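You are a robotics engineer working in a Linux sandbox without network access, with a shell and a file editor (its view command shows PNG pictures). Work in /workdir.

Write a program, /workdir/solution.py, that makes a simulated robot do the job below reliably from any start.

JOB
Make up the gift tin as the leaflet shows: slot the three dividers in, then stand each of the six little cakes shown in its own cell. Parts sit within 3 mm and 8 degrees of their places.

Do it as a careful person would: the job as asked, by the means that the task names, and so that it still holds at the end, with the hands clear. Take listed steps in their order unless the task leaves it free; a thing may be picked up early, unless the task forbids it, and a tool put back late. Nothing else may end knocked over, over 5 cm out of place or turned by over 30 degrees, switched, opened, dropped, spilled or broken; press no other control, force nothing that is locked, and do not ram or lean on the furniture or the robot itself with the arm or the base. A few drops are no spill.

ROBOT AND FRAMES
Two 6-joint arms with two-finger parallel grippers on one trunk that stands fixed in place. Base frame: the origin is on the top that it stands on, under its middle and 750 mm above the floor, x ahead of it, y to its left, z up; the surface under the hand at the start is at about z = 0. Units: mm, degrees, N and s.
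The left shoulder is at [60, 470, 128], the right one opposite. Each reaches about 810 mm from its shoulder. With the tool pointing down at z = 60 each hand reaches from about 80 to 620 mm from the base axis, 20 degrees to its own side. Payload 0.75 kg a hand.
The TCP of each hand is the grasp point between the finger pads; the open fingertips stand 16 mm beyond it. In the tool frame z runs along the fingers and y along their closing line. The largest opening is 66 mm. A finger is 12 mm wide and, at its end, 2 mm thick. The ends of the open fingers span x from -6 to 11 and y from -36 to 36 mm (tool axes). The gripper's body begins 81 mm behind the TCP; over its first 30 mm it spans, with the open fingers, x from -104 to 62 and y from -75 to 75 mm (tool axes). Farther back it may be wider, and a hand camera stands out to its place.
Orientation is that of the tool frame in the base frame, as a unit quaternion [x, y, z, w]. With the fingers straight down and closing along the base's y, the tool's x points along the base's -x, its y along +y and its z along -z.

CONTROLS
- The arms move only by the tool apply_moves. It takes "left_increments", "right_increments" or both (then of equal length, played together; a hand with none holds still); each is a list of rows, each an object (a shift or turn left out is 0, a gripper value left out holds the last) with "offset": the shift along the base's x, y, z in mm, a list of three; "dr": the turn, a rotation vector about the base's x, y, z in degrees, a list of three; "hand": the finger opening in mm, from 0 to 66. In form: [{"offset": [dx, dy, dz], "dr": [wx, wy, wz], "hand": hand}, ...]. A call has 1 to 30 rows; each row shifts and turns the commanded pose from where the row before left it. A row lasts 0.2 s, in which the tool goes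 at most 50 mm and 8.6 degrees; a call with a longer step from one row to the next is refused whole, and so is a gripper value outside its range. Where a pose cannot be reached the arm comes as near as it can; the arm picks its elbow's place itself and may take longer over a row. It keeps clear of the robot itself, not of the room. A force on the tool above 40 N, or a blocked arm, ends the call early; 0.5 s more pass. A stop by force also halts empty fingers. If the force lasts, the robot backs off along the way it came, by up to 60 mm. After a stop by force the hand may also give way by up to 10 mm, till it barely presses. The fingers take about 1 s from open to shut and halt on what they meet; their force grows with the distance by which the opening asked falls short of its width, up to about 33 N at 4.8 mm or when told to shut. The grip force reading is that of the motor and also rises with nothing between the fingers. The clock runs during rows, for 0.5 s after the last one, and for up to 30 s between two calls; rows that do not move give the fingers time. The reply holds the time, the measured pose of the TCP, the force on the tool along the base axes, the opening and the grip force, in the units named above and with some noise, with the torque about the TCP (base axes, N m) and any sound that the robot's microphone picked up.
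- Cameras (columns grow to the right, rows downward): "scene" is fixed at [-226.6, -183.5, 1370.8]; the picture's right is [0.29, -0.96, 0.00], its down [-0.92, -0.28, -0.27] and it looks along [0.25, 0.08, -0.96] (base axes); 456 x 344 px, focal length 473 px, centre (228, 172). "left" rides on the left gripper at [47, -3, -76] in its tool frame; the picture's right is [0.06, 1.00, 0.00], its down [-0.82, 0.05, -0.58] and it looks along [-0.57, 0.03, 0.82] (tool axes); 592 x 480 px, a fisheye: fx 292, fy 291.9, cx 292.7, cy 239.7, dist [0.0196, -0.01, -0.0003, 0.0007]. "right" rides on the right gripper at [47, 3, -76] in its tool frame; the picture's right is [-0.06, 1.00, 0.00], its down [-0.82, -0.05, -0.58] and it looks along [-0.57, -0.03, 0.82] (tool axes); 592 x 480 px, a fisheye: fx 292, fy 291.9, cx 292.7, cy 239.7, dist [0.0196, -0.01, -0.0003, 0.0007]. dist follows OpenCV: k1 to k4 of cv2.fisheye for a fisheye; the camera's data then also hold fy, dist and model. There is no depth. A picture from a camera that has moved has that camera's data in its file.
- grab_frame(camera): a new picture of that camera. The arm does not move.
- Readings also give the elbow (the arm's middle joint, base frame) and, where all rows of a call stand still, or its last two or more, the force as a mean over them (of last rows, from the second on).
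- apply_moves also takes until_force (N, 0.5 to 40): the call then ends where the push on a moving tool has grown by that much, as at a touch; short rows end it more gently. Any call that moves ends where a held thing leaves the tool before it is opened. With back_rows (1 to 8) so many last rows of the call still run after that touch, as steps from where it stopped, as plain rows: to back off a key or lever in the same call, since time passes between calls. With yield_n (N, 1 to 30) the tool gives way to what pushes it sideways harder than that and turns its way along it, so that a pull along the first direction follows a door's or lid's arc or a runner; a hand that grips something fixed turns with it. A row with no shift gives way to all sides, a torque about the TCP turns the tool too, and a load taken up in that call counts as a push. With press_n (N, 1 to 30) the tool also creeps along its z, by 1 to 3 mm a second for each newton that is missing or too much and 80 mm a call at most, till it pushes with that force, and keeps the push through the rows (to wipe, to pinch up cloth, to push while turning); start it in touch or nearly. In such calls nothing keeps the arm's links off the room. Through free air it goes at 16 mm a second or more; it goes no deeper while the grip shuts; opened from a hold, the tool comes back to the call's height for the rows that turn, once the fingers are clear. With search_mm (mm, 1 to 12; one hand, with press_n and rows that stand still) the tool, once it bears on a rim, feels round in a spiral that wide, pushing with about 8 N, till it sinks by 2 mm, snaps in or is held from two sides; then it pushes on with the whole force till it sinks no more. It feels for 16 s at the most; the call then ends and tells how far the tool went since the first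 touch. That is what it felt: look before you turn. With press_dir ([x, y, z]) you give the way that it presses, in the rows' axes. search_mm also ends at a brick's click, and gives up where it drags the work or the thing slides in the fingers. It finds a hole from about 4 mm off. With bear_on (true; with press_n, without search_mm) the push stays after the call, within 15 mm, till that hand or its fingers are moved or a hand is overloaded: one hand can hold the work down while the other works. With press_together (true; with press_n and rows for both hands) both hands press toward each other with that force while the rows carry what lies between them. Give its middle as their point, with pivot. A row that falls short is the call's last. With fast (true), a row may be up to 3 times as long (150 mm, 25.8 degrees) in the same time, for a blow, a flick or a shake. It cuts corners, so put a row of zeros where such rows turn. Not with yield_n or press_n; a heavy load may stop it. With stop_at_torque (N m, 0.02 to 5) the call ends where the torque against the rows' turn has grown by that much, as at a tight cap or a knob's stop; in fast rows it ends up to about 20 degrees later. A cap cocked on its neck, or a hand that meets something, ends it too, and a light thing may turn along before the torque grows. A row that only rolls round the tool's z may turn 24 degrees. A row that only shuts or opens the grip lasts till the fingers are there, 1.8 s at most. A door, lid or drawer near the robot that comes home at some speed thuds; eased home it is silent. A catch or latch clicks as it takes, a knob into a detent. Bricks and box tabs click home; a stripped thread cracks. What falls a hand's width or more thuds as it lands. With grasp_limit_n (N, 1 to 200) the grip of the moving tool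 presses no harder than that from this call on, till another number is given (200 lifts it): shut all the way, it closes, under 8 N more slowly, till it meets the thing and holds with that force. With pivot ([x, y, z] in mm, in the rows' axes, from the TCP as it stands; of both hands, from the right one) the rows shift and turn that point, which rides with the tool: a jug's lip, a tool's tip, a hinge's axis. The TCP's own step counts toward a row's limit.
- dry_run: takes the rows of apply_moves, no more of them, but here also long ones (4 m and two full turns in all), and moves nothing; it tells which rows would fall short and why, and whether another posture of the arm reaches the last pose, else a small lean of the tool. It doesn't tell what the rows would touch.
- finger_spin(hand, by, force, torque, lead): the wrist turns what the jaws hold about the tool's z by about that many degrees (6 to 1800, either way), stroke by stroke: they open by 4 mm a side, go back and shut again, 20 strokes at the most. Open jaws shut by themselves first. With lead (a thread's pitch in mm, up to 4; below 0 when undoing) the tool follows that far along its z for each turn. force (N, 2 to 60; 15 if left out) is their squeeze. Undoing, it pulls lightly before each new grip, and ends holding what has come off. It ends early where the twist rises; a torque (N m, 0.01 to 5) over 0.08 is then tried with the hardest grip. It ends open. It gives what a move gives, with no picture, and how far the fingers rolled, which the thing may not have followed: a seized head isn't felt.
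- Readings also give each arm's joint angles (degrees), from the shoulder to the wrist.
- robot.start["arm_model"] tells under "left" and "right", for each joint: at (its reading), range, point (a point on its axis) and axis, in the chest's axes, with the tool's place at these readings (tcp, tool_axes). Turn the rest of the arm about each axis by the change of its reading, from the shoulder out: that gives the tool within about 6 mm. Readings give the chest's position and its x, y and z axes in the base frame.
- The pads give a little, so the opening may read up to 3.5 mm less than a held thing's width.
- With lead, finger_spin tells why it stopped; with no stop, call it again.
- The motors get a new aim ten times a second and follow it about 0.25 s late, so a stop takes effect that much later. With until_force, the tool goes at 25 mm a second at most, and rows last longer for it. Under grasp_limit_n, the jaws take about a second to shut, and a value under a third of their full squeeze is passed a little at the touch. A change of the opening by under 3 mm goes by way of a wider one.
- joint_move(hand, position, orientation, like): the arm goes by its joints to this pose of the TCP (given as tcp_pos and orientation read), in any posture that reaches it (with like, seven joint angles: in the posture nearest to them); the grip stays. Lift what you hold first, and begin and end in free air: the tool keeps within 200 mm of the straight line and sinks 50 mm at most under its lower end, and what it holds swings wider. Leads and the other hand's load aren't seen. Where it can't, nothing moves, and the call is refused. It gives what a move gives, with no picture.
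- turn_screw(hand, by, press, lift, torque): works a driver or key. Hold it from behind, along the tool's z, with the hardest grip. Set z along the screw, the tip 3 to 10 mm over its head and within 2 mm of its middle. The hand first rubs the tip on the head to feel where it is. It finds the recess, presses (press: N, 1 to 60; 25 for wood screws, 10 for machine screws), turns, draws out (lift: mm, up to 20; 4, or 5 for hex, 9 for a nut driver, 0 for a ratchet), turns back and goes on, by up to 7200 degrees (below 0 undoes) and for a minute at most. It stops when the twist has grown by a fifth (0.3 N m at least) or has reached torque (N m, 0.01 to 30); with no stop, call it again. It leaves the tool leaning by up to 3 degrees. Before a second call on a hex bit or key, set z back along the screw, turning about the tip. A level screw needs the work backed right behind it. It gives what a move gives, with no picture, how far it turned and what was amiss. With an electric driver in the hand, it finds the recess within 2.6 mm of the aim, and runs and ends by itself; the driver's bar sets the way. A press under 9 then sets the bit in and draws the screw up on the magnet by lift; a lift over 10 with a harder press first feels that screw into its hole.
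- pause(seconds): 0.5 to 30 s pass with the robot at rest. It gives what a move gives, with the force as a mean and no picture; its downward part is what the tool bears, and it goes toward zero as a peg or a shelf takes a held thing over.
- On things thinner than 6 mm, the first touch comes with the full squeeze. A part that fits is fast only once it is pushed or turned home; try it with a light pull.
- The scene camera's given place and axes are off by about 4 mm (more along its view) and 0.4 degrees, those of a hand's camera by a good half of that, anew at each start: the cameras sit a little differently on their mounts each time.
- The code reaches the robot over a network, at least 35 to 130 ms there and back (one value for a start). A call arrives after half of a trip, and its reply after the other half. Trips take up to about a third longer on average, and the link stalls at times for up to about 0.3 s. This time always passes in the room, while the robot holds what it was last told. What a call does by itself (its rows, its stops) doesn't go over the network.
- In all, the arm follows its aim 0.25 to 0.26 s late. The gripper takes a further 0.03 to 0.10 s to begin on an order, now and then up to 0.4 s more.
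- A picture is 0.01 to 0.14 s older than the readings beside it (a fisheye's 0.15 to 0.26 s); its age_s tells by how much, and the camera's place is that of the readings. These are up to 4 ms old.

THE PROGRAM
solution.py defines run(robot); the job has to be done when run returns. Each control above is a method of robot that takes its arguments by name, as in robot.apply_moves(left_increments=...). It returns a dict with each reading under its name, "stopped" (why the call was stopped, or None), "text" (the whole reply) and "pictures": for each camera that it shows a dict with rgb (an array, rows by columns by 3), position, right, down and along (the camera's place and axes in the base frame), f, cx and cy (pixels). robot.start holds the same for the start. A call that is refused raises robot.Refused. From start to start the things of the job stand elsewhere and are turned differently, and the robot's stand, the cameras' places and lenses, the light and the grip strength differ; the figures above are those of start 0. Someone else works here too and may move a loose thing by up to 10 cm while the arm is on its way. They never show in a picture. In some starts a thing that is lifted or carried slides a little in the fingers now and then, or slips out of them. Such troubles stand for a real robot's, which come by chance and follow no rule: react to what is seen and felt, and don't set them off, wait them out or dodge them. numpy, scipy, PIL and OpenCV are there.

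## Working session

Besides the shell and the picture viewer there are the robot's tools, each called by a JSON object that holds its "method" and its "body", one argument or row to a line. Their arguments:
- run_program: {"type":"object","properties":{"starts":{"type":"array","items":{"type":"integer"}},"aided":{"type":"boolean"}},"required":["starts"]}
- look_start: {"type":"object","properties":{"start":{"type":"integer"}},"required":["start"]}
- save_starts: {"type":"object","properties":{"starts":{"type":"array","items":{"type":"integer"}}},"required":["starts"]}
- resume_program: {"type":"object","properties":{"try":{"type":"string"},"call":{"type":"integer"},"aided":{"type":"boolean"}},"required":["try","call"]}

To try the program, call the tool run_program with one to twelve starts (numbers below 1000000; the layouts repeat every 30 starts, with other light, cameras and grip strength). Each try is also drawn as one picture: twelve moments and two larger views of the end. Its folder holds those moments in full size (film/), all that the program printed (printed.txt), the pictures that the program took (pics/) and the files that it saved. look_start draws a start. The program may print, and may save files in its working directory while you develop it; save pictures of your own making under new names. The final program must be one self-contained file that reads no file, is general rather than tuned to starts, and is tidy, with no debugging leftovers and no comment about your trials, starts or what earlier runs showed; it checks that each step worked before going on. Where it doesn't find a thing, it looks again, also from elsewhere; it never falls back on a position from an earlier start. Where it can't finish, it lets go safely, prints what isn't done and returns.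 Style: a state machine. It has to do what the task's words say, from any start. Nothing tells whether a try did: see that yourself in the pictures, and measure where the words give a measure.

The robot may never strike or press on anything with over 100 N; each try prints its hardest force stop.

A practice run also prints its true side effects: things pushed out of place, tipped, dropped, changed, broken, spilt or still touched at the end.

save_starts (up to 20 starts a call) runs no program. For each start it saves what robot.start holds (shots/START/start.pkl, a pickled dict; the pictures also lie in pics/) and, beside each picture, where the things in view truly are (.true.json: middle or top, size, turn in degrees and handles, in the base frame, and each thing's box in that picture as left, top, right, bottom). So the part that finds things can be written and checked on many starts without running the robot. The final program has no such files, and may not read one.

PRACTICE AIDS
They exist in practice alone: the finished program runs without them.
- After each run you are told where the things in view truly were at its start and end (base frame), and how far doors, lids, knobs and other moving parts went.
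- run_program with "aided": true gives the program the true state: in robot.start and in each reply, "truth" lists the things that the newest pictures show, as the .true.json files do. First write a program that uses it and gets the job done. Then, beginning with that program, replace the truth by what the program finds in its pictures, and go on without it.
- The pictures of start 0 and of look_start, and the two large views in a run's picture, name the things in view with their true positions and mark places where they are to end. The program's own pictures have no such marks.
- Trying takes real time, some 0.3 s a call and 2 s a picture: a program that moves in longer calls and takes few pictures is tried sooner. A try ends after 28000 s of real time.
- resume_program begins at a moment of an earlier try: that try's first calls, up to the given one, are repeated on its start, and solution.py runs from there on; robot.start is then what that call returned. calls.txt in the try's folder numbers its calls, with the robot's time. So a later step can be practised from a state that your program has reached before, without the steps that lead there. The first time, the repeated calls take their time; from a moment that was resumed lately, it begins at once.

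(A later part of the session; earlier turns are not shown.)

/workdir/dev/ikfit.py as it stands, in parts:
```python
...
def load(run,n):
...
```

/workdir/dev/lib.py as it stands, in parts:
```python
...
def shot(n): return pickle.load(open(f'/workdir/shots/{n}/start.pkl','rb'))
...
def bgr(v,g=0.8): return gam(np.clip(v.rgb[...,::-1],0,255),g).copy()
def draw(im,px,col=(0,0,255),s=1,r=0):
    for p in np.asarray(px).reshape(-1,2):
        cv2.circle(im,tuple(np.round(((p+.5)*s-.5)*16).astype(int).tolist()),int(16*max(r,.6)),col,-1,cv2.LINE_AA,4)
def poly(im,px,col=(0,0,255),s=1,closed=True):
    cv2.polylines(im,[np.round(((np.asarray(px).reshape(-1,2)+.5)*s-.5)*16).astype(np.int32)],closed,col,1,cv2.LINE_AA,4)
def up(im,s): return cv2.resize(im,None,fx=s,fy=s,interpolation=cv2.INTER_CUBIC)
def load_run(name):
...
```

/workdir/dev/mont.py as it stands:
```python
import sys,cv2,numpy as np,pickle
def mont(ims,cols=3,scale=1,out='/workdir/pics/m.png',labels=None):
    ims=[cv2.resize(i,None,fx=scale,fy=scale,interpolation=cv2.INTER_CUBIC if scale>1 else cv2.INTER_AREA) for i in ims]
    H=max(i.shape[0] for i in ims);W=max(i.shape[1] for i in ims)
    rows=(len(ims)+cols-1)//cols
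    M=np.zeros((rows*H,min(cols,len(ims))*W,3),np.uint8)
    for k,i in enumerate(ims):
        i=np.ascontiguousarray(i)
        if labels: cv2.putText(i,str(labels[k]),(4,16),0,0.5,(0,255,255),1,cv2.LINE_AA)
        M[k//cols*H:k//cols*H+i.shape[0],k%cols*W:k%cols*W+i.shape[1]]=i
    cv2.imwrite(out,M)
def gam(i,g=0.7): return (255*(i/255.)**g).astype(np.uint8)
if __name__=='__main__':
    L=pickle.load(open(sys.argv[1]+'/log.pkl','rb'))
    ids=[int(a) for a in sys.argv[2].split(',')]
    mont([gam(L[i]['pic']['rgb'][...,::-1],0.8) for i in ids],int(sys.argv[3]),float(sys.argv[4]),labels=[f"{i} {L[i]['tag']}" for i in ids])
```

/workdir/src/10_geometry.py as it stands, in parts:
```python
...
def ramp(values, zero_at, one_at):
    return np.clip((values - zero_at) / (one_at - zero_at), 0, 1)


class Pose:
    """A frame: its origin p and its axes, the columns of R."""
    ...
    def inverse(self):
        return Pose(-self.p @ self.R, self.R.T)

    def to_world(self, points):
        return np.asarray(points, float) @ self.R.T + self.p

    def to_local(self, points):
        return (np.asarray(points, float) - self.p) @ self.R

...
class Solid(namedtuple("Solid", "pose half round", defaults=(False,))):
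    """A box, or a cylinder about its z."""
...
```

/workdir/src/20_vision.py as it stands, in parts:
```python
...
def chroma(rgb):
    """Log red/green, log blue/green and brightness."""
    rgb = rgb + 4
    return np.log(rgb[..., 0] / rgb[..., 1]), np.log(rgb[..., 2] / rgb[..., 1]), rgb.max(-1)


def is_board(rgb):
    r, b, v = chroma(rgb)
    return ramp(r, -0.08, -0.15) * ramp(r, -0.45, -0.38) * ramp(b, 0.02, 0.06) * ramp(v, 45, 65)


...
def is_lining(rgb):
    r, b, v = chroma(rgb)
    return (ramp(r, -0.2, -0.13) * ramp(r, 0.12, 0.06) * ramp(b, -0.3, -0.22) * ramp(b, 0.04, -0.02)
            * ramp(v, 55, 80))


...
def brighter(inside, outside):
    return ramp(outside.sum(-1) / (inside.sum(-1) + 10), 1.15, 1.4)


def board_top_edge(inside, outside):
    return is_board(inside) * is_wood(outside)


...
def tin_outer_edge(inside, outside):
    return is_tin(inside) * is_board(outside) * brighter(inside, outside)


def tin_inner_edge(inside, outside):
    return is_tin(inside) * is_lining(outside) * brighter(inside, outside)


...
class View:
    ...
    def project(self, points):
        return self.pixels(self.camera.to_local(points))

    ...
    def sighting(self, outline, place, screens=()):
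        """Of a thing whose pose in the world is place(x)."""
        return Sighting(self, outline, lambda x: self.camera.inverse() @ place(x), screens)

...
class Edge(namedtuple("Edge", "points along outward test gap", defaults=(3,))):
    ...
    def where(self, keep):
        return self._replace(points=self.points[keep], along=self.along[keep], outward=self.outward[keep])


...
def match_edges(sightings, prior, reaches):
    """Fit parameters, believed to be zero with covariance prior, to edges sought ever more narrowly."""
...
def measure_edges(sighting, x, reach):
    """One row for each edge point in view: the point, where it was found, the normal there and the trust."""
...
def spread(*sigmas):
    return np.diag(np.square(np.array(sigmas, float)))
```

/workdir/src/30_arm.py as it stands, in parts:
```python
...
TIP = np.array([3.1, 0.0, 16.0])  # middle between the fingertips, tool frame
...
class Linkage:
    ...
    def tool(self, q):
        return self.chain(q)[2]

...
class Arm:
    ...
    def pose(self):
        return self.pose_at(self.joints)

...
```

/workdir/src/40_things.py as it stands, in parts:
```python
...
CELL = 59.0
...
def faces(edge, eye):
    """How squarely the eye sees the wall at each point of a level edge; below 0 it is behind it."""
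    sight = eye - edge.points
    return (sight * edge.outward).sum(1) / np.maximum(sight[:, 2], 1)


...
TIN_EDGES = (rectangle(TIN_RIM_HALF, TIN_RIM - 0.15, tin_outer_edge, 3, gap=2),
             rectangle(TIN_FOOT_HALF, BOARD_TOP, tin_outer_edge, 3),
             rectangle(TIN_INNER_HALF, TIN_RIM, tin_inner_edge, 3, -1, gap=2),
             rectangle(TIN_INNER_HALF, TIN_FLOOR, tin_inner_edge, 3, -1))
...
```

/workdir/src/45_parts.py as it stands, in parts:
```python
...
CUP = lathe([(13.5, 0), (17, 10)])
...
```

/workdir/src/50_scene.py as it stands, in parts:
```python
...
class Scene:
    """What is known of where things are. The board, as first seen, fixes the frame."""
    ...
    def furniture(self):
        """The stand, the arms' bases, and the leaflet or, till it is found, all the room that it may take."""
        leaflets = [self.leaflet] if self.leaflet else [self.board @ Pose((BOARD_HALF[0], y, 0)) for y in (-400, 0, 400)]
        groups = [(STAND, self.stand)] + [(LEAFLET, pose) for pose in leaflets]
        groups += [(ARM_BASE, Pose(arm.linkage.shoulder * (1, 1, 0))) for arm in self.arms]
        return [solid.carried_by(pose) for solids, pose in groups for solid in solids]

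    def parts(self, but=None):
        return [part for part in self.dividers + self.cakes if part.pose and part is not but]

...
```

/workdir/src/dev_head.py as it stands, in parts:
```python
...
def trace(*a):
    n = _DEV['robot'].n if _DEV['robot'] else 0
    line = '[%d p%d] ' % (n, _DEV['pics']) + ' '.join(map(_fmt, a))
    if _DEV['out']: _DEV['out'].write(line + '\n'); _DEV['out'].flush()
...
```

{"method": "run_program", "body": {
  "starts": [1,2,5,6],
  "aided": true
}}

```text
start 1: the program ran to its end; ended at 515 s after 258 calls; force stops 0; side effects: none; picture: runs/013_start1/film.png
truly, at the start (base frame, mm): long divider middle [190.0, 170.0, 21.0], turned -180.0 degrees; short divider middle [190.0, 220.0, 21.0], turned -180.0 degrees; short divider middle [190.0, 270.0, 21.0], turned -180.0 degrees; pink fondant cake middle [204.0, -203.0, 24.0], turned -56.0 degrees; chocolate truffle middle [63.0, -169.0, 25.0], turned -105.0 degrees; green macaron middle [262.0, -206.0, 23.0], turned 81.0 degrees; lemon fondant cake middle [262.0, -272.0, 24.0], turned 90.0 degrees; raspberry dome middle [84.0, -67.0, 24.0], turned -94.0 degrees; coconut ball middle [190.0, -272.0, 25.0], turned 99.0 degrees; gift tin leaflet middle [453.0, 59.0, 133.0], turned -92.0 degrees; gift tin middle [190.0, 5.0, 22.0], turned -90.0 degrees; apricot dome middle [262.0, -140.0, 24.0], turned 72.0 degrees; blue pastry board middle [190.0, 5.0, 9.0], turned -90.0 degrees; purple macaron middle [118.0, -140.0, 23.0], turned 90.0 degrees
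truly, at the end (base frame, mm): long divider middle [191.0, 5.0, 25.0], turned 90.0 degrees; short divider middle [191.0, 34.0, 25.0], turned -180.0 degrees; short divider middle [191.0, -25.0, 25.0], turned 180.0 degrees; pink fondant cake middle [221.0, 63.0, 28.0], turned -92.0 degrees; chocolate truffle middle [220.0, 5.0, 29.0], turned 135.0 degrees; green macaron middle [220.0, -53.0, 27.0], turned -10.0 degrees; lemon fondant cake middle [262.0, -272.0, 24.0], turned 90.0 degrees; raspberry dome middle [84.0, -67.0, 24.0], turned -94.0 degrees; coconut ball middle [190.0, -272.0, 25.0], turned 99.0 degrees; apricot dome middle [262.0, -140.0, 24.0], turned 72.0 degrees; purple macaron middle [118.0, -140.0, 23.0], turned 90.0 degrees; gift tin leaflet middle [453.0, 59.0, 133.0], turned -92.0 degrees
truly, parts that move: light switch rocker turns from -7 (shut) to 7 (open) degrees: 7 at the start, 7 to 7 on the way, 7 at the end
slot_in: the short divider caught on the tin
release: the tin is not where it was
Not done: green macaron, lemon fondant, raspberry dome, coconut ball

start 2: the program ran to its end; ended at 441 s after 210 calls; force stops 0; side effects: none; picture: runs/013_start2/film.png
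truly, at the start (base frame, mm): long divider middle [290.0, 170.0, 21.0], turned -180.0 degrees; short divider middle [290.0, 220.0, 21.0], turned -180.0 degrees; short divider middle [290.0, 270.0, 21.0], turned -180.0 degrees; pink fondant cake middle [92.0, -85.0, 16.0], turned 102.0 degrees; chocolate truffle middle [304.0, -183.0, 25.0], turned 12.0 degrees; green macaron middle [193.0, -3.0, 23.0], turned 158.0 degrees; lemon fondant cake middle [362.0, -272.0, 24.0], turned 90.0 degrees; raspberry dome middle [274.0, -124.0, 24.0], turned -92.0 degrees; coconut ball middle [395.0, -26.0, 25.0], turned -5.0 degrees; apricot dome middle [362.0, -140.0, 24.0], turned 72.0 degrees; purple macaron middle [218.0, -140.0, 23.0], turned 90.0 degrees; gift tin middle [290.0, 5.0, 22.0], turned -90.0 degrees; blue pastry board middle [290.0, 5.0, 9.0], turned -90.0 degrees; gift tin leaflet middle [570.0, -23.0, 133.0], turned -92.0 degrees
truly, at the end (base frame, mm): long divider middle [291.0, 2.0, 25.0], turned 90.0 degrees; short divider middle [291.0, -28.0, 25.0], turned 180.0 degrees; short divider middle [292.0, 31.0, 25.0], turned 180.0 degrees; pink fondant cake middle [320.0, 60.0, 28.0], turned 90.0 degrees; chocolate truffle middle [304.0, -183.0, 25.0], turned 12.0 degrees; green macaron middle [193.0, -3.0, 23.0], turned 158.0 degrees; lemon fondant cake middle [362.0, -272.0, 24.0], turned 90.0 degrees; raspberry dome middle [274.0, -124.0, 24.0], turned -92.0 degrees; coconut ball middle [395.0, -26.0, 25.0], turned -5.0 degrees; purple macaron middle [218.0, -140.0, 23.0], turned 90.0 degrees; apricot dome middle [362.0, -140.0, 24.0], turned 72.0 degrees
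slot_in: the short divider caught on the tin
pick: the fingers missed the pink fondant
find: the tin is not where it was
Not done: chocolate truffle, green macaron, lemon fondant, raspberry dome, coconut ball

start 5: the program ran to its end; ended at 486 s after 227 calls; force stops 0; side effects: none; picture: runs/013_start5/film.png
truly, at the start (base frame, mm): long divider middle [190.0, 170.0, 21.0], turned -180.0 degrees; short divider middle [190.0, 220.0, 21.0], turned -180.0 degrees; short divider middle [190.0, 270.0, 21.0], turned -180.0 degrees; pink fondant cake middle [293.0, -46.0, 24.0], turned 119.0 degrees; chocolate truffle middle [295.0, 29.0, 25.0], turned 20.0 degrees; green macaron middle [262.0, -206.0, 23.0], turned 81.0 degrees; lemon fondant cake middle [204.0, -200.0, 24.0], turned -158.0 degrees; raspberry dome middle [69.0, -104.0, 24.0], turned 87.0 degrees; coconut ball middle [190.0, -272.0, 25.0], turned 99.0 degrees; apricot dome middle [262.0, -140.0, 24.0], turned 72.0 degrees; gift tin leaflet middle [457.0, 64.0, 133.0], turned -87.0 degrees; gift tin middle [190.0, 5.0, 22.0], turned -90.0 degrees; blue pastry board middle [190.0, 5.0, 9.0], turned -90.0 degrees; purple macaron middle [118.0, -140.0, 23.0], turned 90.0 degrees
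truly, at the end (base frame, mm): long divider middle [189.0, 4.0, 25.0], turned 90.0 degrees; short divider middle [189.0, 34.0, 25.0], turned 180.0 degrees; short divider middle [188.0, -25.0, 25.0], turned 180.0 degrees; pink fondant cake middle [220.0, 63.0, 28.0], turned 88.0 degrees; chocolate truffle middle [218.0, 6.0, 29.0], turned 20.0 degrees; green macaron middle [217.0, -54.0, 27.0], turned -10.0 degrees; lemon fondant cake middle [204.0, -200.0, 24.0], turned -158.0 degrees; raspberry dome middle [69.0, -104.0, 24.0], turned 87.0 degrees; coconut ball middle [190.0, -272.0, 25.0], turned 99.0 degrees; apricot dome middle [262.0, -140.0, 24.0], turned 72.0 degrees; purple macaron middle [118.0, -140.0, 23.0], turned 90.0 degrees; gift tin leaflet middle [457.0, 64.0, 133.0], turned -87.0 degrees
truly, parts that move: light switch rocker turns from -7 (shut) to 7 (open) degrees: 7 at the start, 7 to 7 on the way, 7 at the end
release: the tin is not where it was
Not done: green macaron, lemon fondant, raspberry dome, coconut ball

start 6: the program ran to its end; ended at 364 s after 172 calls; force stops 0; side effects: none; picture: runs/013_start6/film.png
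truly, at the start (base frame, mm): long divider middle [290.0, 170.0, 21.0], turned -180.0 degrees; short divider middle [290.0, 220.0, 21.0], turned -180.0 degrees; short divider middle [290.0, 270.0, 21.0], turned -180.0 degrees; pink fondant cake middle [283.0, -197.0, 24.0], turned 111.0 degrees; chocolate truffle middle [196.0, -20.0, 25.0], turned 95.0 degrees; green macaron middle [399.0, -76.0, 23.0], turned 172.0 degrees; lemon fondant cake middle [389.0, -11.0, 24.0], turned 143.0 degrees; raspberry dome middle [107.0, -136.0, 16.0], turned -75.0 degrees; coconut ball middle [181.0, -79.0, 25.0], turned -82.0 degrees; gift tin middle [290.0, 5.0, 22.0], turned -90.0 degrees; apricot dome middle [362.0, -140.0, 24.0], turned 72.0 degrees; blue pastry board middle [290.0, 5.0, 9.0], turned -90.0 degrees; gift tin leaflet middle [545.0, 69.0, 133.0], turned -88.0 degrees; purple macaron middle [218.0, -140.0, 23.0], turned 90.0 degrees
truly, at the end (base frame, mm): long divider middle [291.0, 5.0, 25.0], turned 90.0 degrees; short divider middle [291.0, -25.0, 25.0], turned 180.0 degrees; short divider middle [291.0, 34.0, 25.0], turned -180.0 degrees; pink fondant cake middle [321.0, 65.0, 28.0], turned -91.0 degrees; chocolate truffle middle [196.0, -20.0, 25.0], turned 95.0 degrees; green macaron middle [399.0, -76.0, 23.0], turned 172.0 degrees; lemon fondant cake middle [389.0, -11.0, 24.0], turned 143.0 degrees; raspberry dome middle [107.0, -136.0, 16.0], turned -75.0 degrees; coconut ball middle [181.0, -79.0, 25.0], turned -82.0 degrees; purple macaron middle [218.0, -140.0, 23.0], turned 90.0 degrees; apricot dome middle [362.0, -140.0, 24.0], turned 72.0 degrees; gift tin leaflet middle [545.0, 69.0, 133.0], turned -88.0 degrees
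release: the tin is not where it was
Not done: pink fondant, chocolate truffle, green macaron, lemon fondant, raspberry dome, coconut ball
```

```bash
cd /workdir && for s in 1 2 5 6; do echo == $s; grep -B3 "TROUBLE" runs/013_start$s/trace.txt | cut -c1-170; grep GRIP runs/013_start$s/trace.txt; done; grep -B12 "caught on" runs/013_start[12]/trace.txt -h| grep -E "ALIGN|stage|DIPP"
```

```text
== 1
[141 p46]   divider [-0.2 0.3 -0.7 0.0 2.1 0.5] [60 82] [64 102]
[141 p46]  track short divider <191.2 39.4 47.5 y-179.5 t2.8> [0.2 -0.3 -0.7 -0.0 -2.1 0.5] 1.90
[141 p46] DIPPED 6.55 [-3.4 1.4 22.3 0.9 2.6 0.6]
[141 p46] TROUBLE the short divider caught on the tin
--
[255 p77] TOP green macaron <219.3 -50.0 28.0 y-90.2 t0.0> <190.5 7.1 0.0 y-0.3 t0.0>
[255 p77]  aim right [219.3 -50.0 28.0] 2.40 <248.6 -109.3 122.9 y120.0 t155.0> True
[257 p78] look r [0.1 0.4 -0.0 0.3 -0.7 0.2 0.1 -0.0 -0.2] [74 9] [77 121]
[257 p78] TROUBLE the tin is not where it was
[40 p14] GRIP 1.40 32.50 [0.9 -0.0 -0.5 0.3 0.4 0.0]
[80 p25] GRIP 1.40 33.10 [0.3 -0.3 2.1 0.3 -0.2 -0.2]
[124 p38] GRIP 1.40 33.00 [-0.2 0.3 1.6 0.1 -0.1 -0.0]
[177 p57] GRIP 28.60 3.10 [0.9 -0.6 1.0 0.2 -0.4 -0.4]
[208 p65] GRIP 33.00 4.30 [-0.0 2.2 2.4 0.3 0.1 0.1]
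[237 p73] GRIP 32.60 4.40 [1.3 2.2 1.5 0.3 -0.2 0.0]
== 2
[123 p42]   divider [-0.0 -0.0 -2.3 -0.2 3.3 0.1] [57 88] [58 100]
[123 p42]  track short divider <293.7 41.5 46.4 y-179.9 t3.9> [0.1 -0.0 -2.3 0.2 -3.3 0.1] 2.04
[123 p42] DIPPED 6.84 [-4.2 1.5 21.2 0.6 3.9 0.5]
[123 p42] TROUBLE the short divider caught on the tin
--
[161 p55] look l [-0.4 0.0 0.0 -2.0 0.3 0.2 0.2 -0.0 -0.2] [66 27] [69 29]
[161 p55]  track pink fondant <116.4 -23.2 19.4 y13.1 t17.5> [-2.6 1.4 0.0 0.0 0.0 0.0] 1.38
[165 p55] GRIP 22.40 1.70 [-1.1 -0.2 -1.9 0.1 0.2 -0.2]
[165 p55] TROUBLE the fingers missed the pink fondant
--
[206 p64] look r [-0.2 0.1 0.0 0.2 0.0 0.1 0.0 0.2 0.1] [87 138] [121 192]
[206 p64]  aim right [307.8 -175.1 23.9] 2.80 <329.6 -169.1 102.0 y15.0 t175.0> True
[208 p65] look r [0.0 -0.1 0.0 0.1 0.2 0.2 0.1 -0.0 0.2] [42 9] [48 100]
[208 p65] TROUBLE the tin is not where it was
[37 p14] GRIP 1.10 33.30 [0.8 0.0 0.6 -0.1 -0.3 0.2]
[74 p25] GRIP 1.10 33.20 [-0.3 -0.5 1.5 -0.3 0.1 -0.1]
[110 p36] GRIP 1.10 32.80 [-0.7 -0.4 1.8 -0.1 0.0 -0.0]
[165 p55] GRIP 22.40 1.70 [-1.1 -0.2 -1.9 0.1 0.2 -0.2]
[184 p58] GRIP 26.60 0.50 [0.5 -1.9 4.1 -0.5 0.1 0.3]
== 5
[226 p66]    TRUE long divider [189 4 25] 90 1
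[226 p66]    TRUE green macaron [217 -54 27] -10 0
[226 p66] look r [-0.3 0.5 0.0 0.2 -0.1 -0.3 0.1 -0.0 -0.0] [74 22] [74 186]
[226 p66] TROUBLE the tin is not where it was
[39 p14] GRIP 1.40 27.90 [0.0 1.1 -2.6 0.4 0.4 0.1]
[79 p25] GRIP 1.40 27.90 [0.2 0.5 0.7 0.1 -0.1 0.0]
[116 p36] GRIP 1.40 28.30 [0.2 0.1 0.4 0.2 -0.1 0.2]
[153 p47] GRIP 29.00 2.20 [-0.2 1.3 2.1 0.1 -0.1 0.0]
[183 p55] GRIP 32.90 6.10 [1.8 -1.4 2.6 -0.7 -0.4 0.3]
[212 p63] GRIP 32.90 2.90 [0.5 0.5 3.0 0.3 -0.5 -0.0]
== 6
[169 p51] TOP pink fondant <326.7 71.1 28.0 y179.8 t0.0> <300.8 11.7 0.0 y-0.4 t0.0>
[169 p51]  aim left [326.7 71.1 28.0] 2.40 <370.0 120.2 119.0 y-135.0 t155.0> True
[171 p52] look l [0.0 -0.1 -0.0 -0.2 0.7 0.0 0.2 0.0 0.1] [71 12] [77 113]
[171 p52] TROUBLE the tin is not where it was
[36 p14] GRIP 1.40 21.90 [-0.6 0.6 0.3 -0.1 0.2 0.3]
[74 p25] GRIP 1.40 21.70 [1.0 -0.3 0.3 -0.1 -0.2 0.2]
[112 p36] GRIP 1.40 21.60 [-0.1 0.0 0.9 -0.1 -0.0 0.1]
[147 p47] GRIP 28.70 3.20 [1.5 -0.2 1.6 0.1 -0.4 -0.2]
[136 p44] ALIGN 0.89 [-0.3 -0.5 -0.7 -0.0 0.2 -0.2]
[137 p44]  stage [0.6 -0.5 0.4 0.2 0.0 -0.2]
[138 p44]  stage [-1.6 -0.2 -0.5 0.1 -0.0 -0.0]
[139 p44]  stage [-3.1 0.9 8.0 0.9 0.6 0.0]
[141 p46] DIPPED 6.55 [-3.4 1.4 22.3 0.9 2.6 0.6]
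[118 p40] ALIGN 0.71 [-0.0 -0.2 0.5 0.1 -0.6 0.0]
[119 p40]  stage [-1.4 0.7 2.5 0.1 0.0 0.2]
[120 p40]  stage [-2.6 1.3 0.6 0.2 0.2 0.3]
[121 p40]  stage [-3.6 1.5 8.7 0.8 0.6 0.2]
[123 p42] DIPPED 6.84 [-4.2 1.5 21.2 0.6 3.9 0.5]
```

```bash
cd /workdir && awk '/STATE FIND pink/{f=1} f' runs/013_start2/trace.txt | grep -vE "(cake|locate) (choc|coco|green|purple|rasp|apri|lemon)" | cut -c1-170 | head -64; cat > /tmp/a.py <<'E'
exec(open('/workdir/dev/lib.py').read())
ims=[]
for r,ks in (('013_start2',(53,54,55,65)),('013_start1',(78,)),('013_start5',(66,))):
    calls,V=load_run(r)
    ims+=[bgr(V[k]) for k in ks]
mont(ims,3)
E
python /tmp/a.py
```

```text
[150 p52] STATE FIND pink fondant
[151 p52]  aim right [89.3 -77.9 16.0] 2.58 <105.4 -93.9 94.1 y-45.0 t175.0> True
[154 p53]    TRUE pink fondant cake [118 -33 16] 104 0
[154 p53] look r [-0.1 -0.0 -0.0 0.8 0.1 0.6 0.0 -0.1 0.0] [0 69] [22 103]
[154 p53]  aim right [89.3 -77.9 16.0] 3.02 <67.4 -72.2 94.1 y165.0 t175.0> True
[156 p54] look r [-0.0 -0.0 -0.0 -0.4 0.1 -0.1 0.0 0.1 -0.1] [34 49] [74 123]
[156 p54]   cake pink fondant 2 0.030/0 0.000/8 0.000/104 0.000/92 0.000/116 0.000/105
[156 p54]   cake pink fondant 1 0.944/0 0.965/18 0.670/68 0.731/68 0.840/89 0.786/86
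[156 p54]  locate pink fondant <89.3 -77.9 16.0 y18.3 t0.0> -> <118.9 -24.6 19.3 y13.1 t17.5> 1.38
[156 p54] STATE PLAN pink fondant
[156 p54] MISFIT pink fondant 224.03 <-201.5 -97.6 -8.7 y13.6 t17.5>
[156 p54]  choose pink fondant 4.01 1480
[156 p54] PLAN left <119.7 -27.6 30.8 y103.1 t180.0> 52 <113.0 70.1 26.9 y120.0 t165.0> <110.0 75.3 16.6 y30.1 t2.6>
[156 p54] STATE PICK pink fondant
[161 p55] look l [-0.4 0.0 0.0 -2.0 0.3 0.2 0.2 -0.0 -0.2] [66 27] [69 29]
[161 p55]  track pink fondant <116.4 -23.2 19.4 y13.1 t17.5> [-2.6 1.4 0.0 0.0 0.0 0.0] 1.38
[165 p55] GRIP 22.40 1.70 [-1.1 -0.2 -1.9 0.1 0.2 -0.2]
[165 p55] TROUBLE the fingers missed the pink fondant
[165 p55] STATE RECOVER pink fondant
[169 p55] STATE FIND pink fondant
[170 p55]  aim right [116.4 -23.2 19.4] 2.57 <132.5 -39.1 97.5 y-45.0 t175.0> True
[172 p56]    TRUE pink fondant cake [119 -33 16] 104 0
[172 p56] look r [-0.0 0.3 -0.1 0.3 -0.1 -0.3 -0.0 -0.0 0.0] [3 71] [19 120]
[172 p56]  aim right [116.4 -23.2 19.4] 2.87 <94.5 -29.2 97.5 y-165.0 t175.0> True
[174 p57] look r [0.1 -0.1 -0.0 -1.0 0.1 0.5 0.0 0.1 -0.0] [29 159] [90 300]
[174 p57]   cake pink fondant 2 1.004/0
[174 p57]  locate pink fondant <116.4 -23.2 19.4 y13.1 t17.5> -> <119.1 -22.8 16.0 y14.4 t0.0> 1.43
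[174 p57] STATE PLAN pink fondant
[174 p57] MISFIT pink fondant 223.08 <-200.9 -96.1 -12.0 y14.9 t0.0>
[174 p57]  choose pink fondant 5.61 215
[174 p57] PLAN left <122.1 -22.0 27.5 y-165.6 t180.0> 52 <324.0 71.6 39.5 y179.5 t180.0> <320.9 71.6 28.0 y-0.5 t0.0>
[174 p57] STATE PICK pink fondant
[182 p58] look l [-0.5 -0.2 -0.1 -1.4 0.2 0.1 -0.1 0.0 -0.1] [28 81] [63 217]
[182 p58]  track pink fondant <117.4 -22.9 16.0 y13.4 t0.0> [-1.7 -0.1 0.1 0.0 0.0 -1.0] 1.41
[184 p58] GRIP 26.60 0.50 [0.5 -1.9 4.1 -0.5 0.1 0.3]
[184 p58] STATE CARRY pink fondant
[186 p58] STATE SET_DOWN pink fondant
[187 p59]    TRUE pink fondant cake [321 63 75] 90 4
[187 p59] look l [0.5 -0.1 -0.0 -0.7 0.1 0.2 -0.0 -0.0 -0.1] [10 70] [10 87]
[187 p59] HELD pink fondant <322.3 72.4 75.1 y-0.2 t0.5> 26.20
[192 p60]    TRUE pink fondant cake [320 61 34] 90 4
[192 p60] look l [0.2 0.0 -0.0 -0.4 -0.0 0.2 -0.0 -0.0 -0.0] [8 37] [8 53]
[192 p60] HELD pink fondant <321.2 70.3 34.9 y-0.6 t0.3> 26.20
[194 p60] SEATED [0.4 -0.9 0.1 0.1 0.1 -0.0]
[194 p60] STATE RELEASE pink fondant
[197 p60]  aim left [321.3 71.2 28.0] 2.28 <356.8 82.5 118.5 y-165.0 t170.0> True
[199 p61]    TRUE short divider [291 -28 25] 180 0
[199 p61]    TRUE short divider [292 31 25] 180 3
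[199 p61]    TRUE pink fondant cake [320 60 28] 90 0
[199 p61] look l [0.4 -0.2 0.0 -0.6 -0.0 -0.1 -0.0 0.0 -0.1] [43 73] [43 196]
[199 p61] TOP pink fondant <321.3 71.2 28.0 y-0.6 t0.0> <291.5 12.4 0.0 y-0.6 t0.0>
[199 p61]  aim left [321.3 71.2 28.0] 2.26 <359.5 83.2 198.5 y-165.0 t170.0> True
[201 p62] look l [0.1 -0.2 0.0 -0.3 -0.0 0.6 -0.0 0.0 -0.0] [89 98] [92 205]
[201 p62] TOP pink fondant <321.3 71.2 28.0 y-0.6 t0.0> <291.7 12.2 0.0 y-0.6 t0.0>
[201 p62]  aim left [321.3 71.2 28.0] 2.36 <383.9 89.7 124.9 y-165.0 t155.0> True
[203 p63] look l [0.1 0.1 -0.0 -0.2 -0.4 0.2 -0.0 0.0 0.1] [51 96] [60 147]
[203 p63] SLANT pink fondant <321.3 71.2 28.0 y-0.6 t0.0> <291.8 12.3 0.0 y-0.6 t0.0>
[203 p63] STATE NEXT_PART pink fondant
[203 p63] STATE FIND chocolate truffle
[204 p63]  aim right [307.8 -175.1 23.9] 2.41 <302.1 -197.0 102.0 y-105.0 t175.0> True
[206 p64] look r [-0.2 0.1 0.0 0.2 0.0 0.1 0.0 0.2 0.1] [87 138] [121 192]
[206 p64]  aim right [307.8 -175.1 23.9] 2.80 <329.6 -169.1 102.0 y15.0 t175.0> True
[208 p65] look r [0.0 -0.1 0.0 0.1 0.2 0.2 0.1 -0.0 0.2] [42 9] [48 100]
[208 p65] TROUBLE the tin is not where it was
```

View /workdir/pics/m.png

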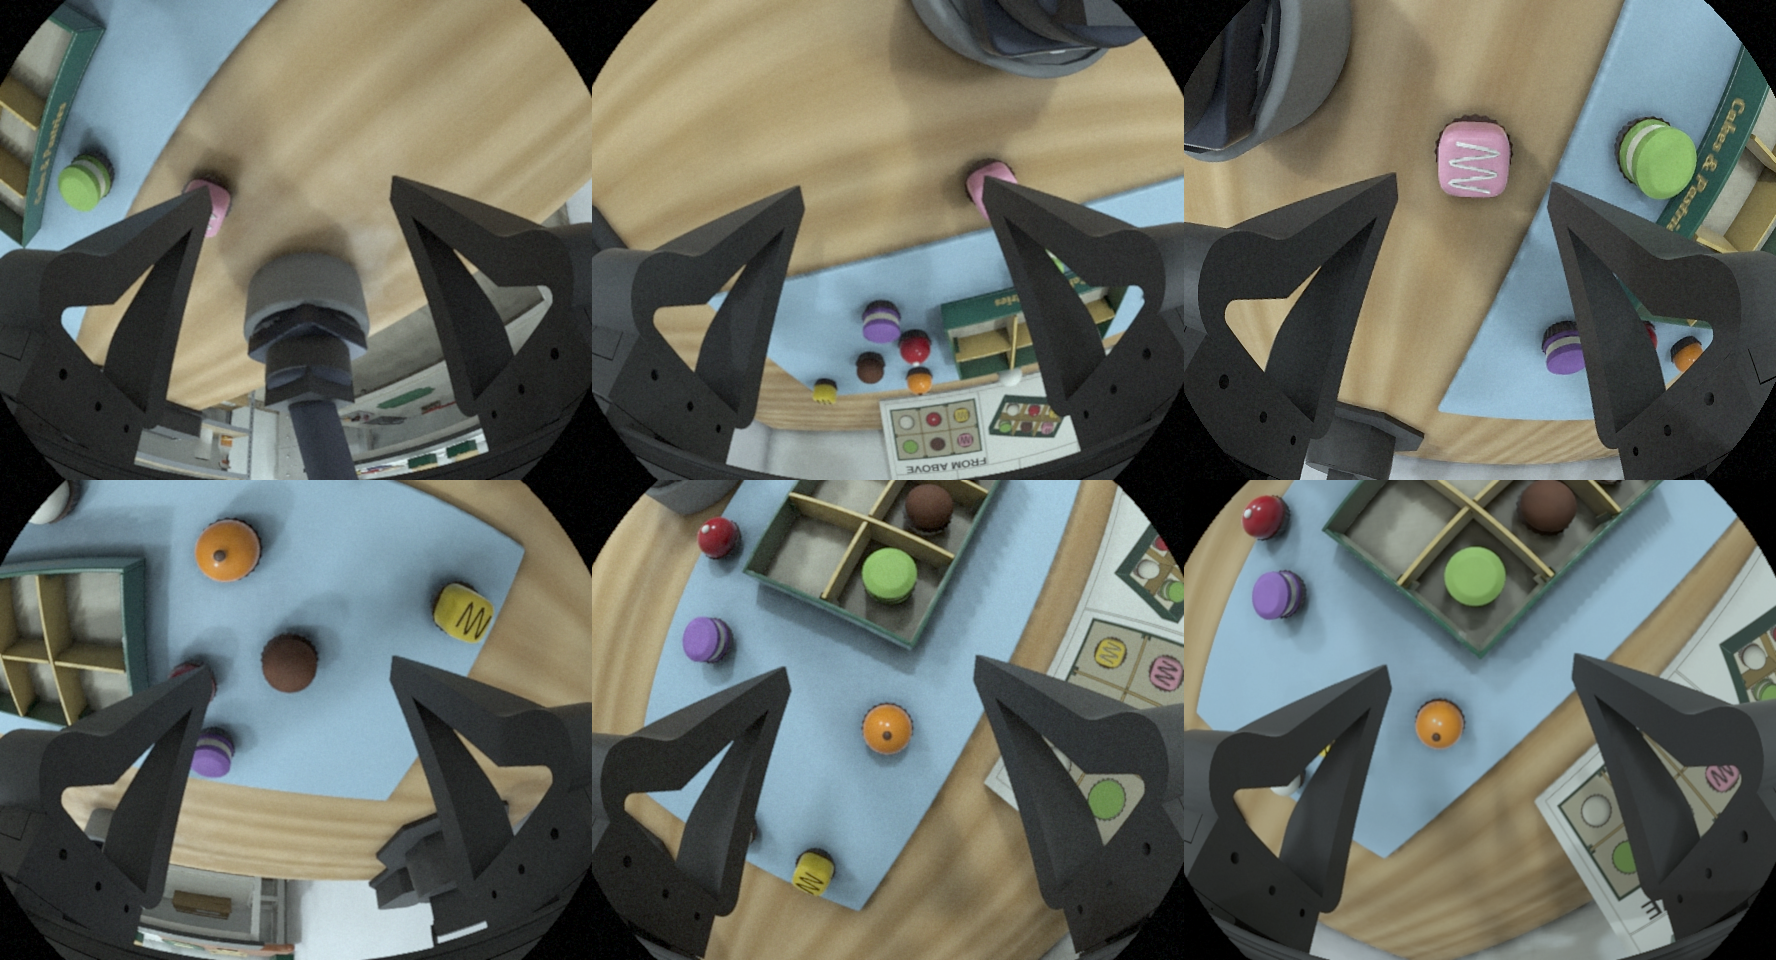

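```bash
cd /workdir && cat >> dev/lib.py <<'E'
class _FakeRobot:
    def __init__(s): s.start=shot(0)
def scene_at(name,V,k):
    """Scene as known right after picture k."""
    sn=pickle.load(open(glob.glob('/workdir/runs/'+name)[0]+'/snaps.pkl','rb'))[k]
    P=lambda p:p and Pose(*p)
    sc=Scene(_FakeRobot())
    sc.board,sc.tin,sc.leaflet,sc.stand=[P(sn[a]) for a in('board','tin','leaflet','stand')]
    for part,(p,pl) in zip(sc.dividers+sc.cakes,sn['parts']): part.pose,part.placed=P(p),pl
    V[k].screens=[Solid(P(p),h,r) for p,h,r in sn['screens']]
    sc.tool,sc.grip,sc.opening,sc.held=P(sn['tool']),P(sn['grip']),sn['opening'],sn['held']
    sc.by={p.name:p for p in sc.dividers+sc.cakes}
    return sc
def tagged(name,tag):
    import re
    for l in open(glob.glob('/workdir/runs/'+name)[0]+'/trace.txt'):
        m=re.match(r'\[\d+ p(\d+)\] +(?:%s) (\w+ \w+)'%tag,l)
        if m: yield int(m[1]),m[2]
def cake_crop(v,pose,shape=None,mm=28,px=160,g=.8):
    c=v.project(pose.p).astype(int);d=math.dist(v.camera.p,pose.p);h=int(mm*292/d);s=px/h
    im=up(cv2.copyMakeBorder(bgr(v,g),200,200,200,200,cv2.BORDER_CONSTANT)[c[1]-h+200:c[1]+h+200,c[0]-h+200:c[0]+h+200],s)
    for P in ((shape,CUP) if shape is not None else ()):
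        poly(im,cv2.convexHull((v.project(pose.to_world(P))-c+h).astype(np.float32)),s=s)
    return im
E
cat > /tmp/a.py <<'E'
exec(open('/workdir/dev/lib.py').read())
ims=[];lab=[]
for s in (1,2,5,6):
    r='013_start%d'%s
    calls,V=load_run(r)
    for k,name in tagged(r,'HELD'):
        sc=scene_at(r,V,k);c=sc.by[name]
        ims.append(cake_crop(V[k],sc.tool@sc.grip.inverse(),c.flavour.shape,px=150));lab.append(f'{s} p{k} {sc.opening} tipz {16+sc.grip.to_world(TIP)[2]:.1f}')
mont(ims,6,labels=lab)
E
python /tmp/a.py
```

```text
(no output)
```

View /workdir/pics/m.png

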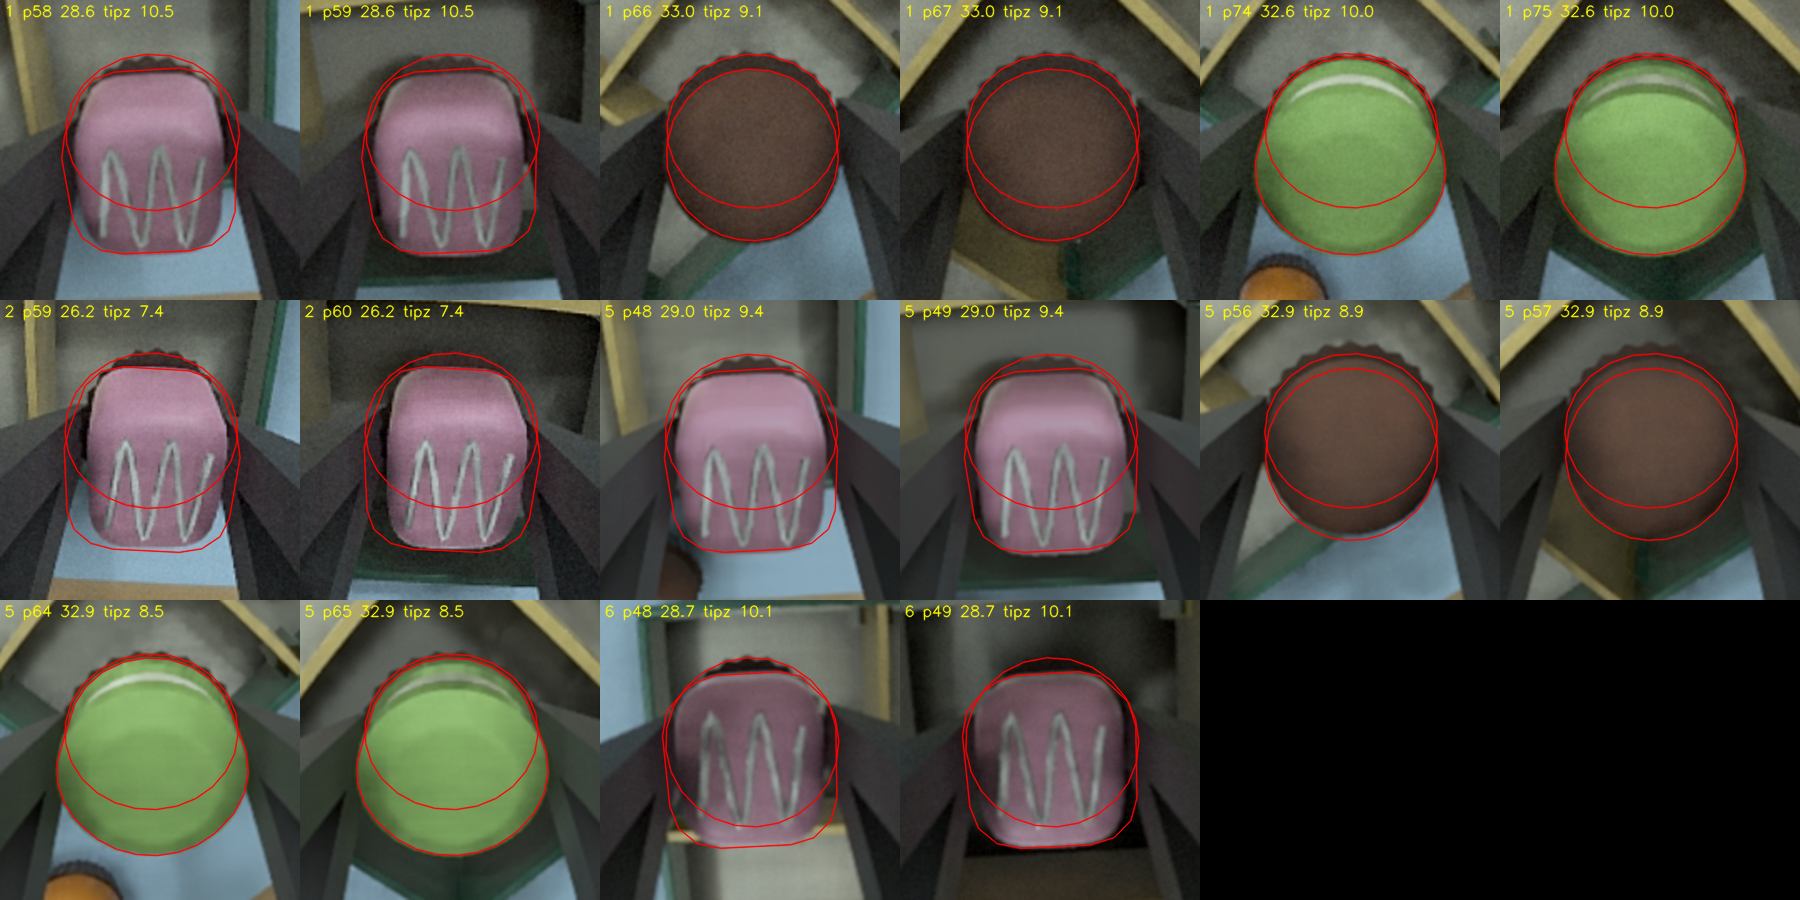

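```bash
cd /workdir && cat > /tmp/a.py <<'E'
exec(open('/workdir/dev/lib.py').read())
ims=[]
for r,k,box in (('013_start2',65,(0,50,200,250)),('013_start1',78,(140,0,410,200)),('013_start5',66,(130,0,450,200)),('013_start6',52,(130,0,450,200))):
    calls,V=load_run(r);sc=scene_at(r,V,k-1);v=V[k]
    s=3;im=up(bgr(v)[box[1]:box[3],box[0]:box[2]],s)
    rows=measure_edges(v.sighting(tin_outline,sc.tin.slid,[p.solid for p in sc.parts()]),np.zeros(3),4)
    px=v.project(sc.tin.to_world(rows[:,:3]))-box[:2]
    draw(im,px[rows[:,7]>.3],(0,255,255),s,1.2);draw(im,px[rows[:,7]<=.3],(0,0,255),s,1.2)
    ims.append(im)
mont(ims,2)
E
python /tmp/a.py
```

```text
(no output)
```

View /workdir/pics/m.png

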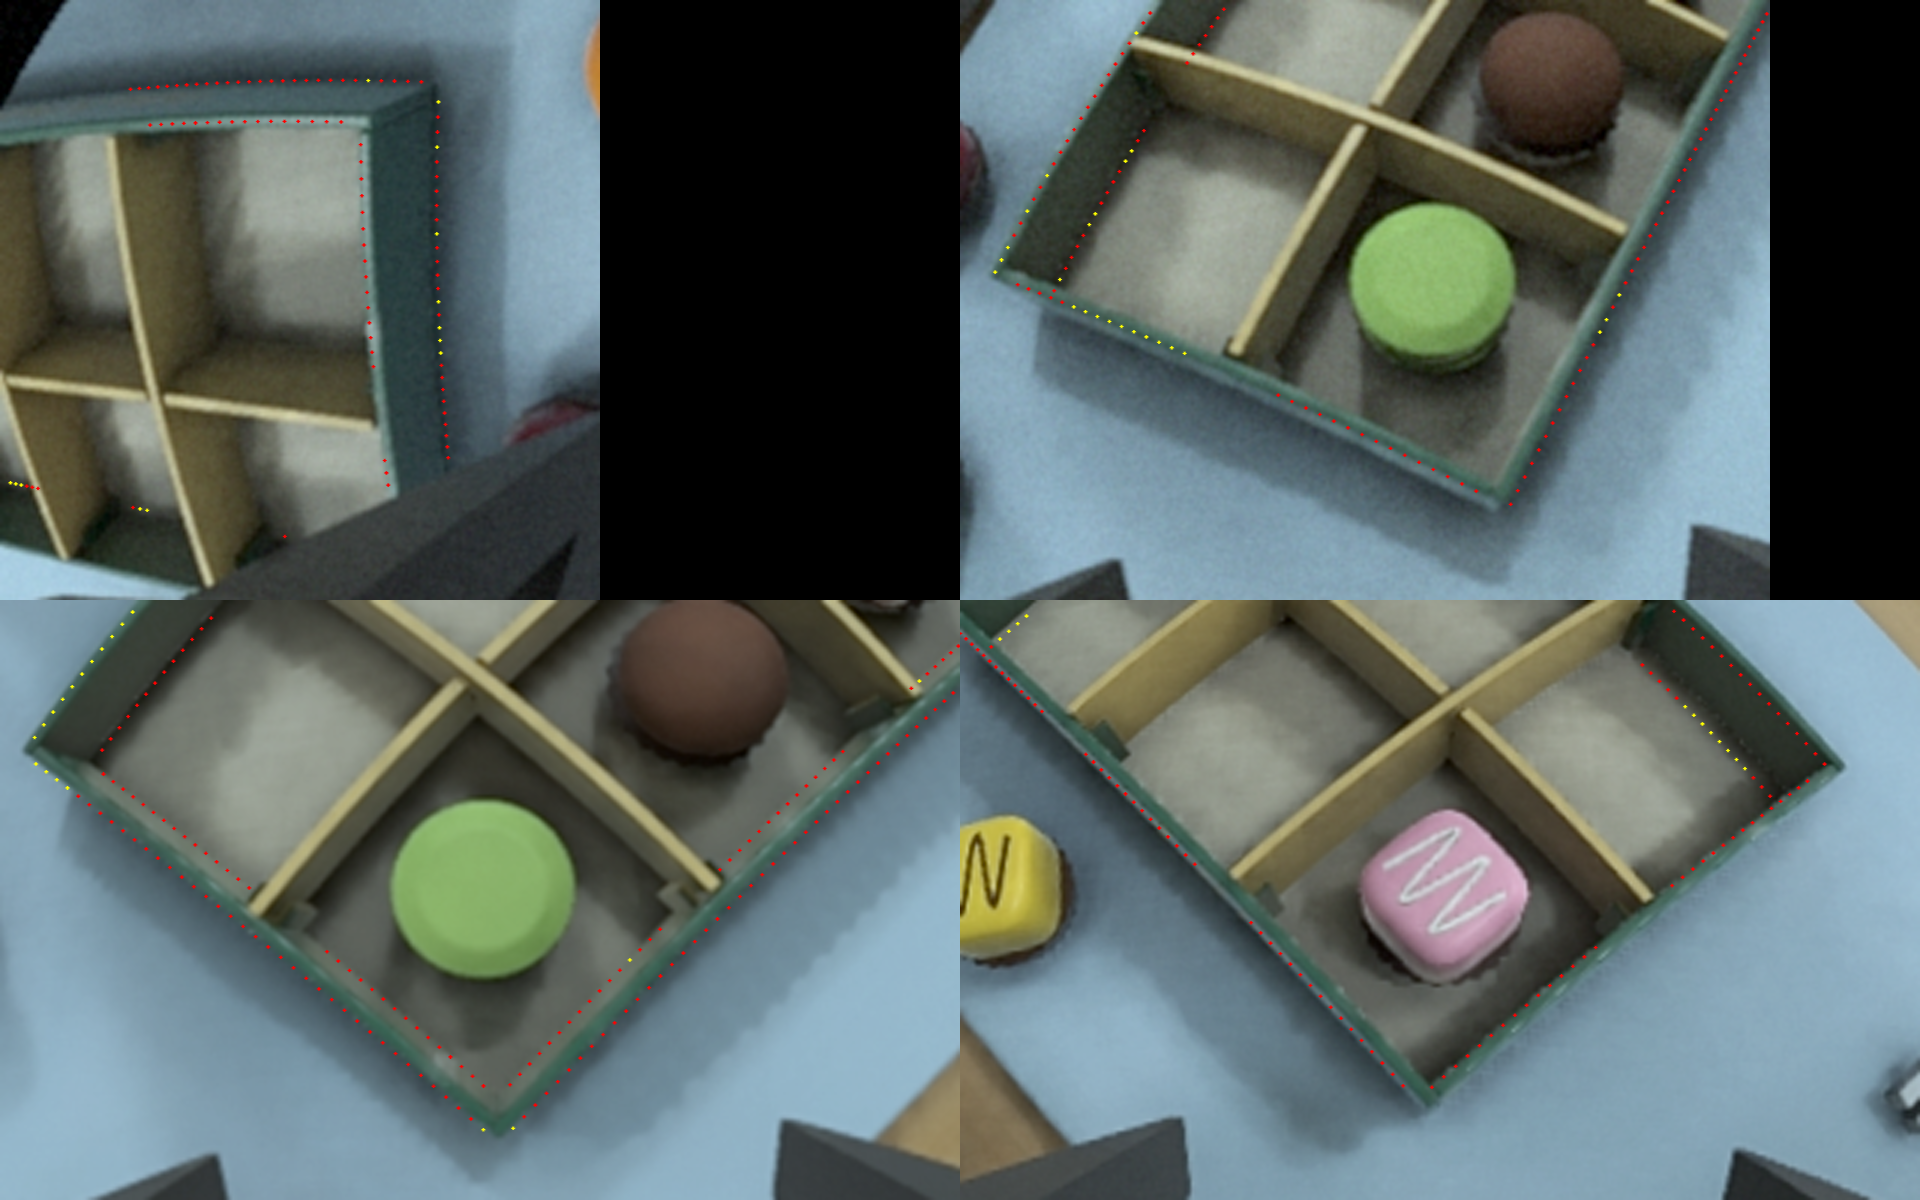

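```bash
cd /workdir && cat > dev/t_tin.py <<'E'
exec(open('/workdir/dev/lib.py').read())
from collections import defaultdict
stats=defaultdict(list);shares=[]
for r in sys.argv[1:]:
    calls,V=load_run(r);S=pickle.load(open('/workdir/runs/'+r+'/snaps.pkl','rb'))
    for k in list(S)[6:]:
        sc=scene_at(r,V,k);v=V[k];scr=sc.furniture()+[p.solid for p in sc.parts()]
        eye=sc.tin.to_local(v.camera.p)
        if np.linalg.norm(eye)>300: continue
        for name,e in zip(('rim','foot','lip','floor'),TIN_EDGES):
            x,y=np.abs(e.points[:,:2].T);e=e.where((x > 8) & (np.abs(y - CELL / 2) > 8))
            f=faces(e,eye)
            for lo,hi in ((-9,-.5),(-.5,-.2),(-.2,0),(0,.12),(.12,.25),(.25,.4),(.4,.7),(.7,9)):
                ee=e.where((f>lo)&(f<=hi))
                if not len(ee.points) or (name in('foot','floor') and hi<=0): continue
                rows=measure_edges(v.sighting(lambda eye:[ee],sc.tin.slid,scr),np.zeros(3),3)
                miss=((rows[:,3:5]-v.project(sc.tin.to_world(rows[:,:3])))*rows[:,5:7]).sum(1)*np.linalg.norm(rows[:,:3]-eye,axis=1)/292
                stats[name,lo]+=[m if t>.3 else np.nan for m,t in zip(miss,rows[:,7])]
        m=match_edges([v.sighting(tin_outline,sc.tin.slid,scr)],spread(1,1,.3),(4,3))
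        if m.sought.sum()>60: shares.append((round(m.share,2),r[-2:],k))
for key in sorted(stats):
    a=np.array(stats[key]);ok=a[~np.isnan(a)]
    if len(ok)>3: print(key,len(a),'found %.2f bias %.2f sd %.2f'%(len(ok)/len(a),np.median(ok),1.48*np.median(np.abs(ok-np.median(ok)))))
print([(float(a),b,c) for a,b,c in sorted(shares)[:10]],np.median([s[0] for s in shares]))
E
python - <<'E'
p='/workdir/src/20_vision.py';s=open(p).read()
s=s.replace('''def board_top_edge(''','''def greener(inside, outside):
    return ramp(sum(chroma(outside)[:2]) - sum(chroma(inside)[:2]), 0.04, 0.1)


def board_top_edge(''')
s=s.replace("is_board(outside) * brighter(inside, outside)","is_board(outside) * np.maximum(brighter(inside, outside), greener(inside, outside))")
s=s.replace("is_lining(outside) * brighter(inside, outside)","is_lining(outside) * np.maximum(brighter(inside, outside), greener(inside, outside))")
s=s.replace("* ramp(v, 55, 80))","* ramp(v, 40, 60))")
open(p,'w').write(s)
E
python dev/t_tin.py 013_start1 013_start2 013_start5 013_start6
```

```text
('floor', 0) 889 found 0.56 bias -0.53 sd 1.61
('floor', 0.12) 700 found 0.37 bias -0.04 sd 0.30
('floor', 0.25) 2136 found 0.43 bias 0.06 sd 0.30
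('floor', 0.4) 3046 found 0.52 bias -0.04 sd 0.13
('floor', 0.7) 2948 found 0.81 bias 0.02 sd 0.17
('foot', 0) 791 found 0.53 bias 0.92 sd 0.60
('foot', 0.12) 210 found 0.45 bias 1.28 sd 0.28
('foot', 0.25) 229 found 0.52 bias 0.12 sd 0.20
('foot', 0.4) 1110 found 0.76 bias 0.11 sd 0.22
('foot', 0.7) 383 found 1.00 bias -0.03 sd 0.10
('lip', -9) 1575 found 0.69 bias 0.04 sd 0.21
('lip', -0.5) 489 found 0.70 bias 0.05 sd 0.21
('lip', -0.2) 737 found 0.54 bias 0.07 sd 0.27
('lip', 0) 899 found 0.56 bias -0.23 sd 0.45
('lip', 0.12) 606 found 0.53 bias -0.03 sd 0.21
('lip', 0.25) 979 found 0.10 bias -0.00 sd 0.18
('lip', 0.4) 3396 found 0.02 bias -0.03 sd 0.16
('rim', -9) 5408 found 0.92 bias 0.01 sd 0.11
('rim', -0.5) 2793 found 0.85 bias -0.01 sd 0.15
('rim', -0.2) 1490 found 0.67 bias -0.01 sd 0.24
('rim', 0) 651 found 0.49 bias -0.07 sd 0.42
('rim', 0.12) 127 found 0.32 bias 0.41 sd 0.20
('rim', 0.25) 162 found 0.22 bias 0.27 sd 0.54
('rim', 0.4) 1209 found 0.01 bias 1.43 sd 0.24
('rim', 0.7) 650 found 0.02 bias 1.75 sd 0.64
[(0.3, 't1', 77), (0.32, 't1', 72), (0.36, 't6', 49), (0.37, 't1', 56), (0.37, 't1', 76), (0.37, 't5', 59), (0.41, 't2', 58), (0.42, 't5', 45), (0.46, 't6', 48), (0.47, 't6', 33)] 0.69
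```

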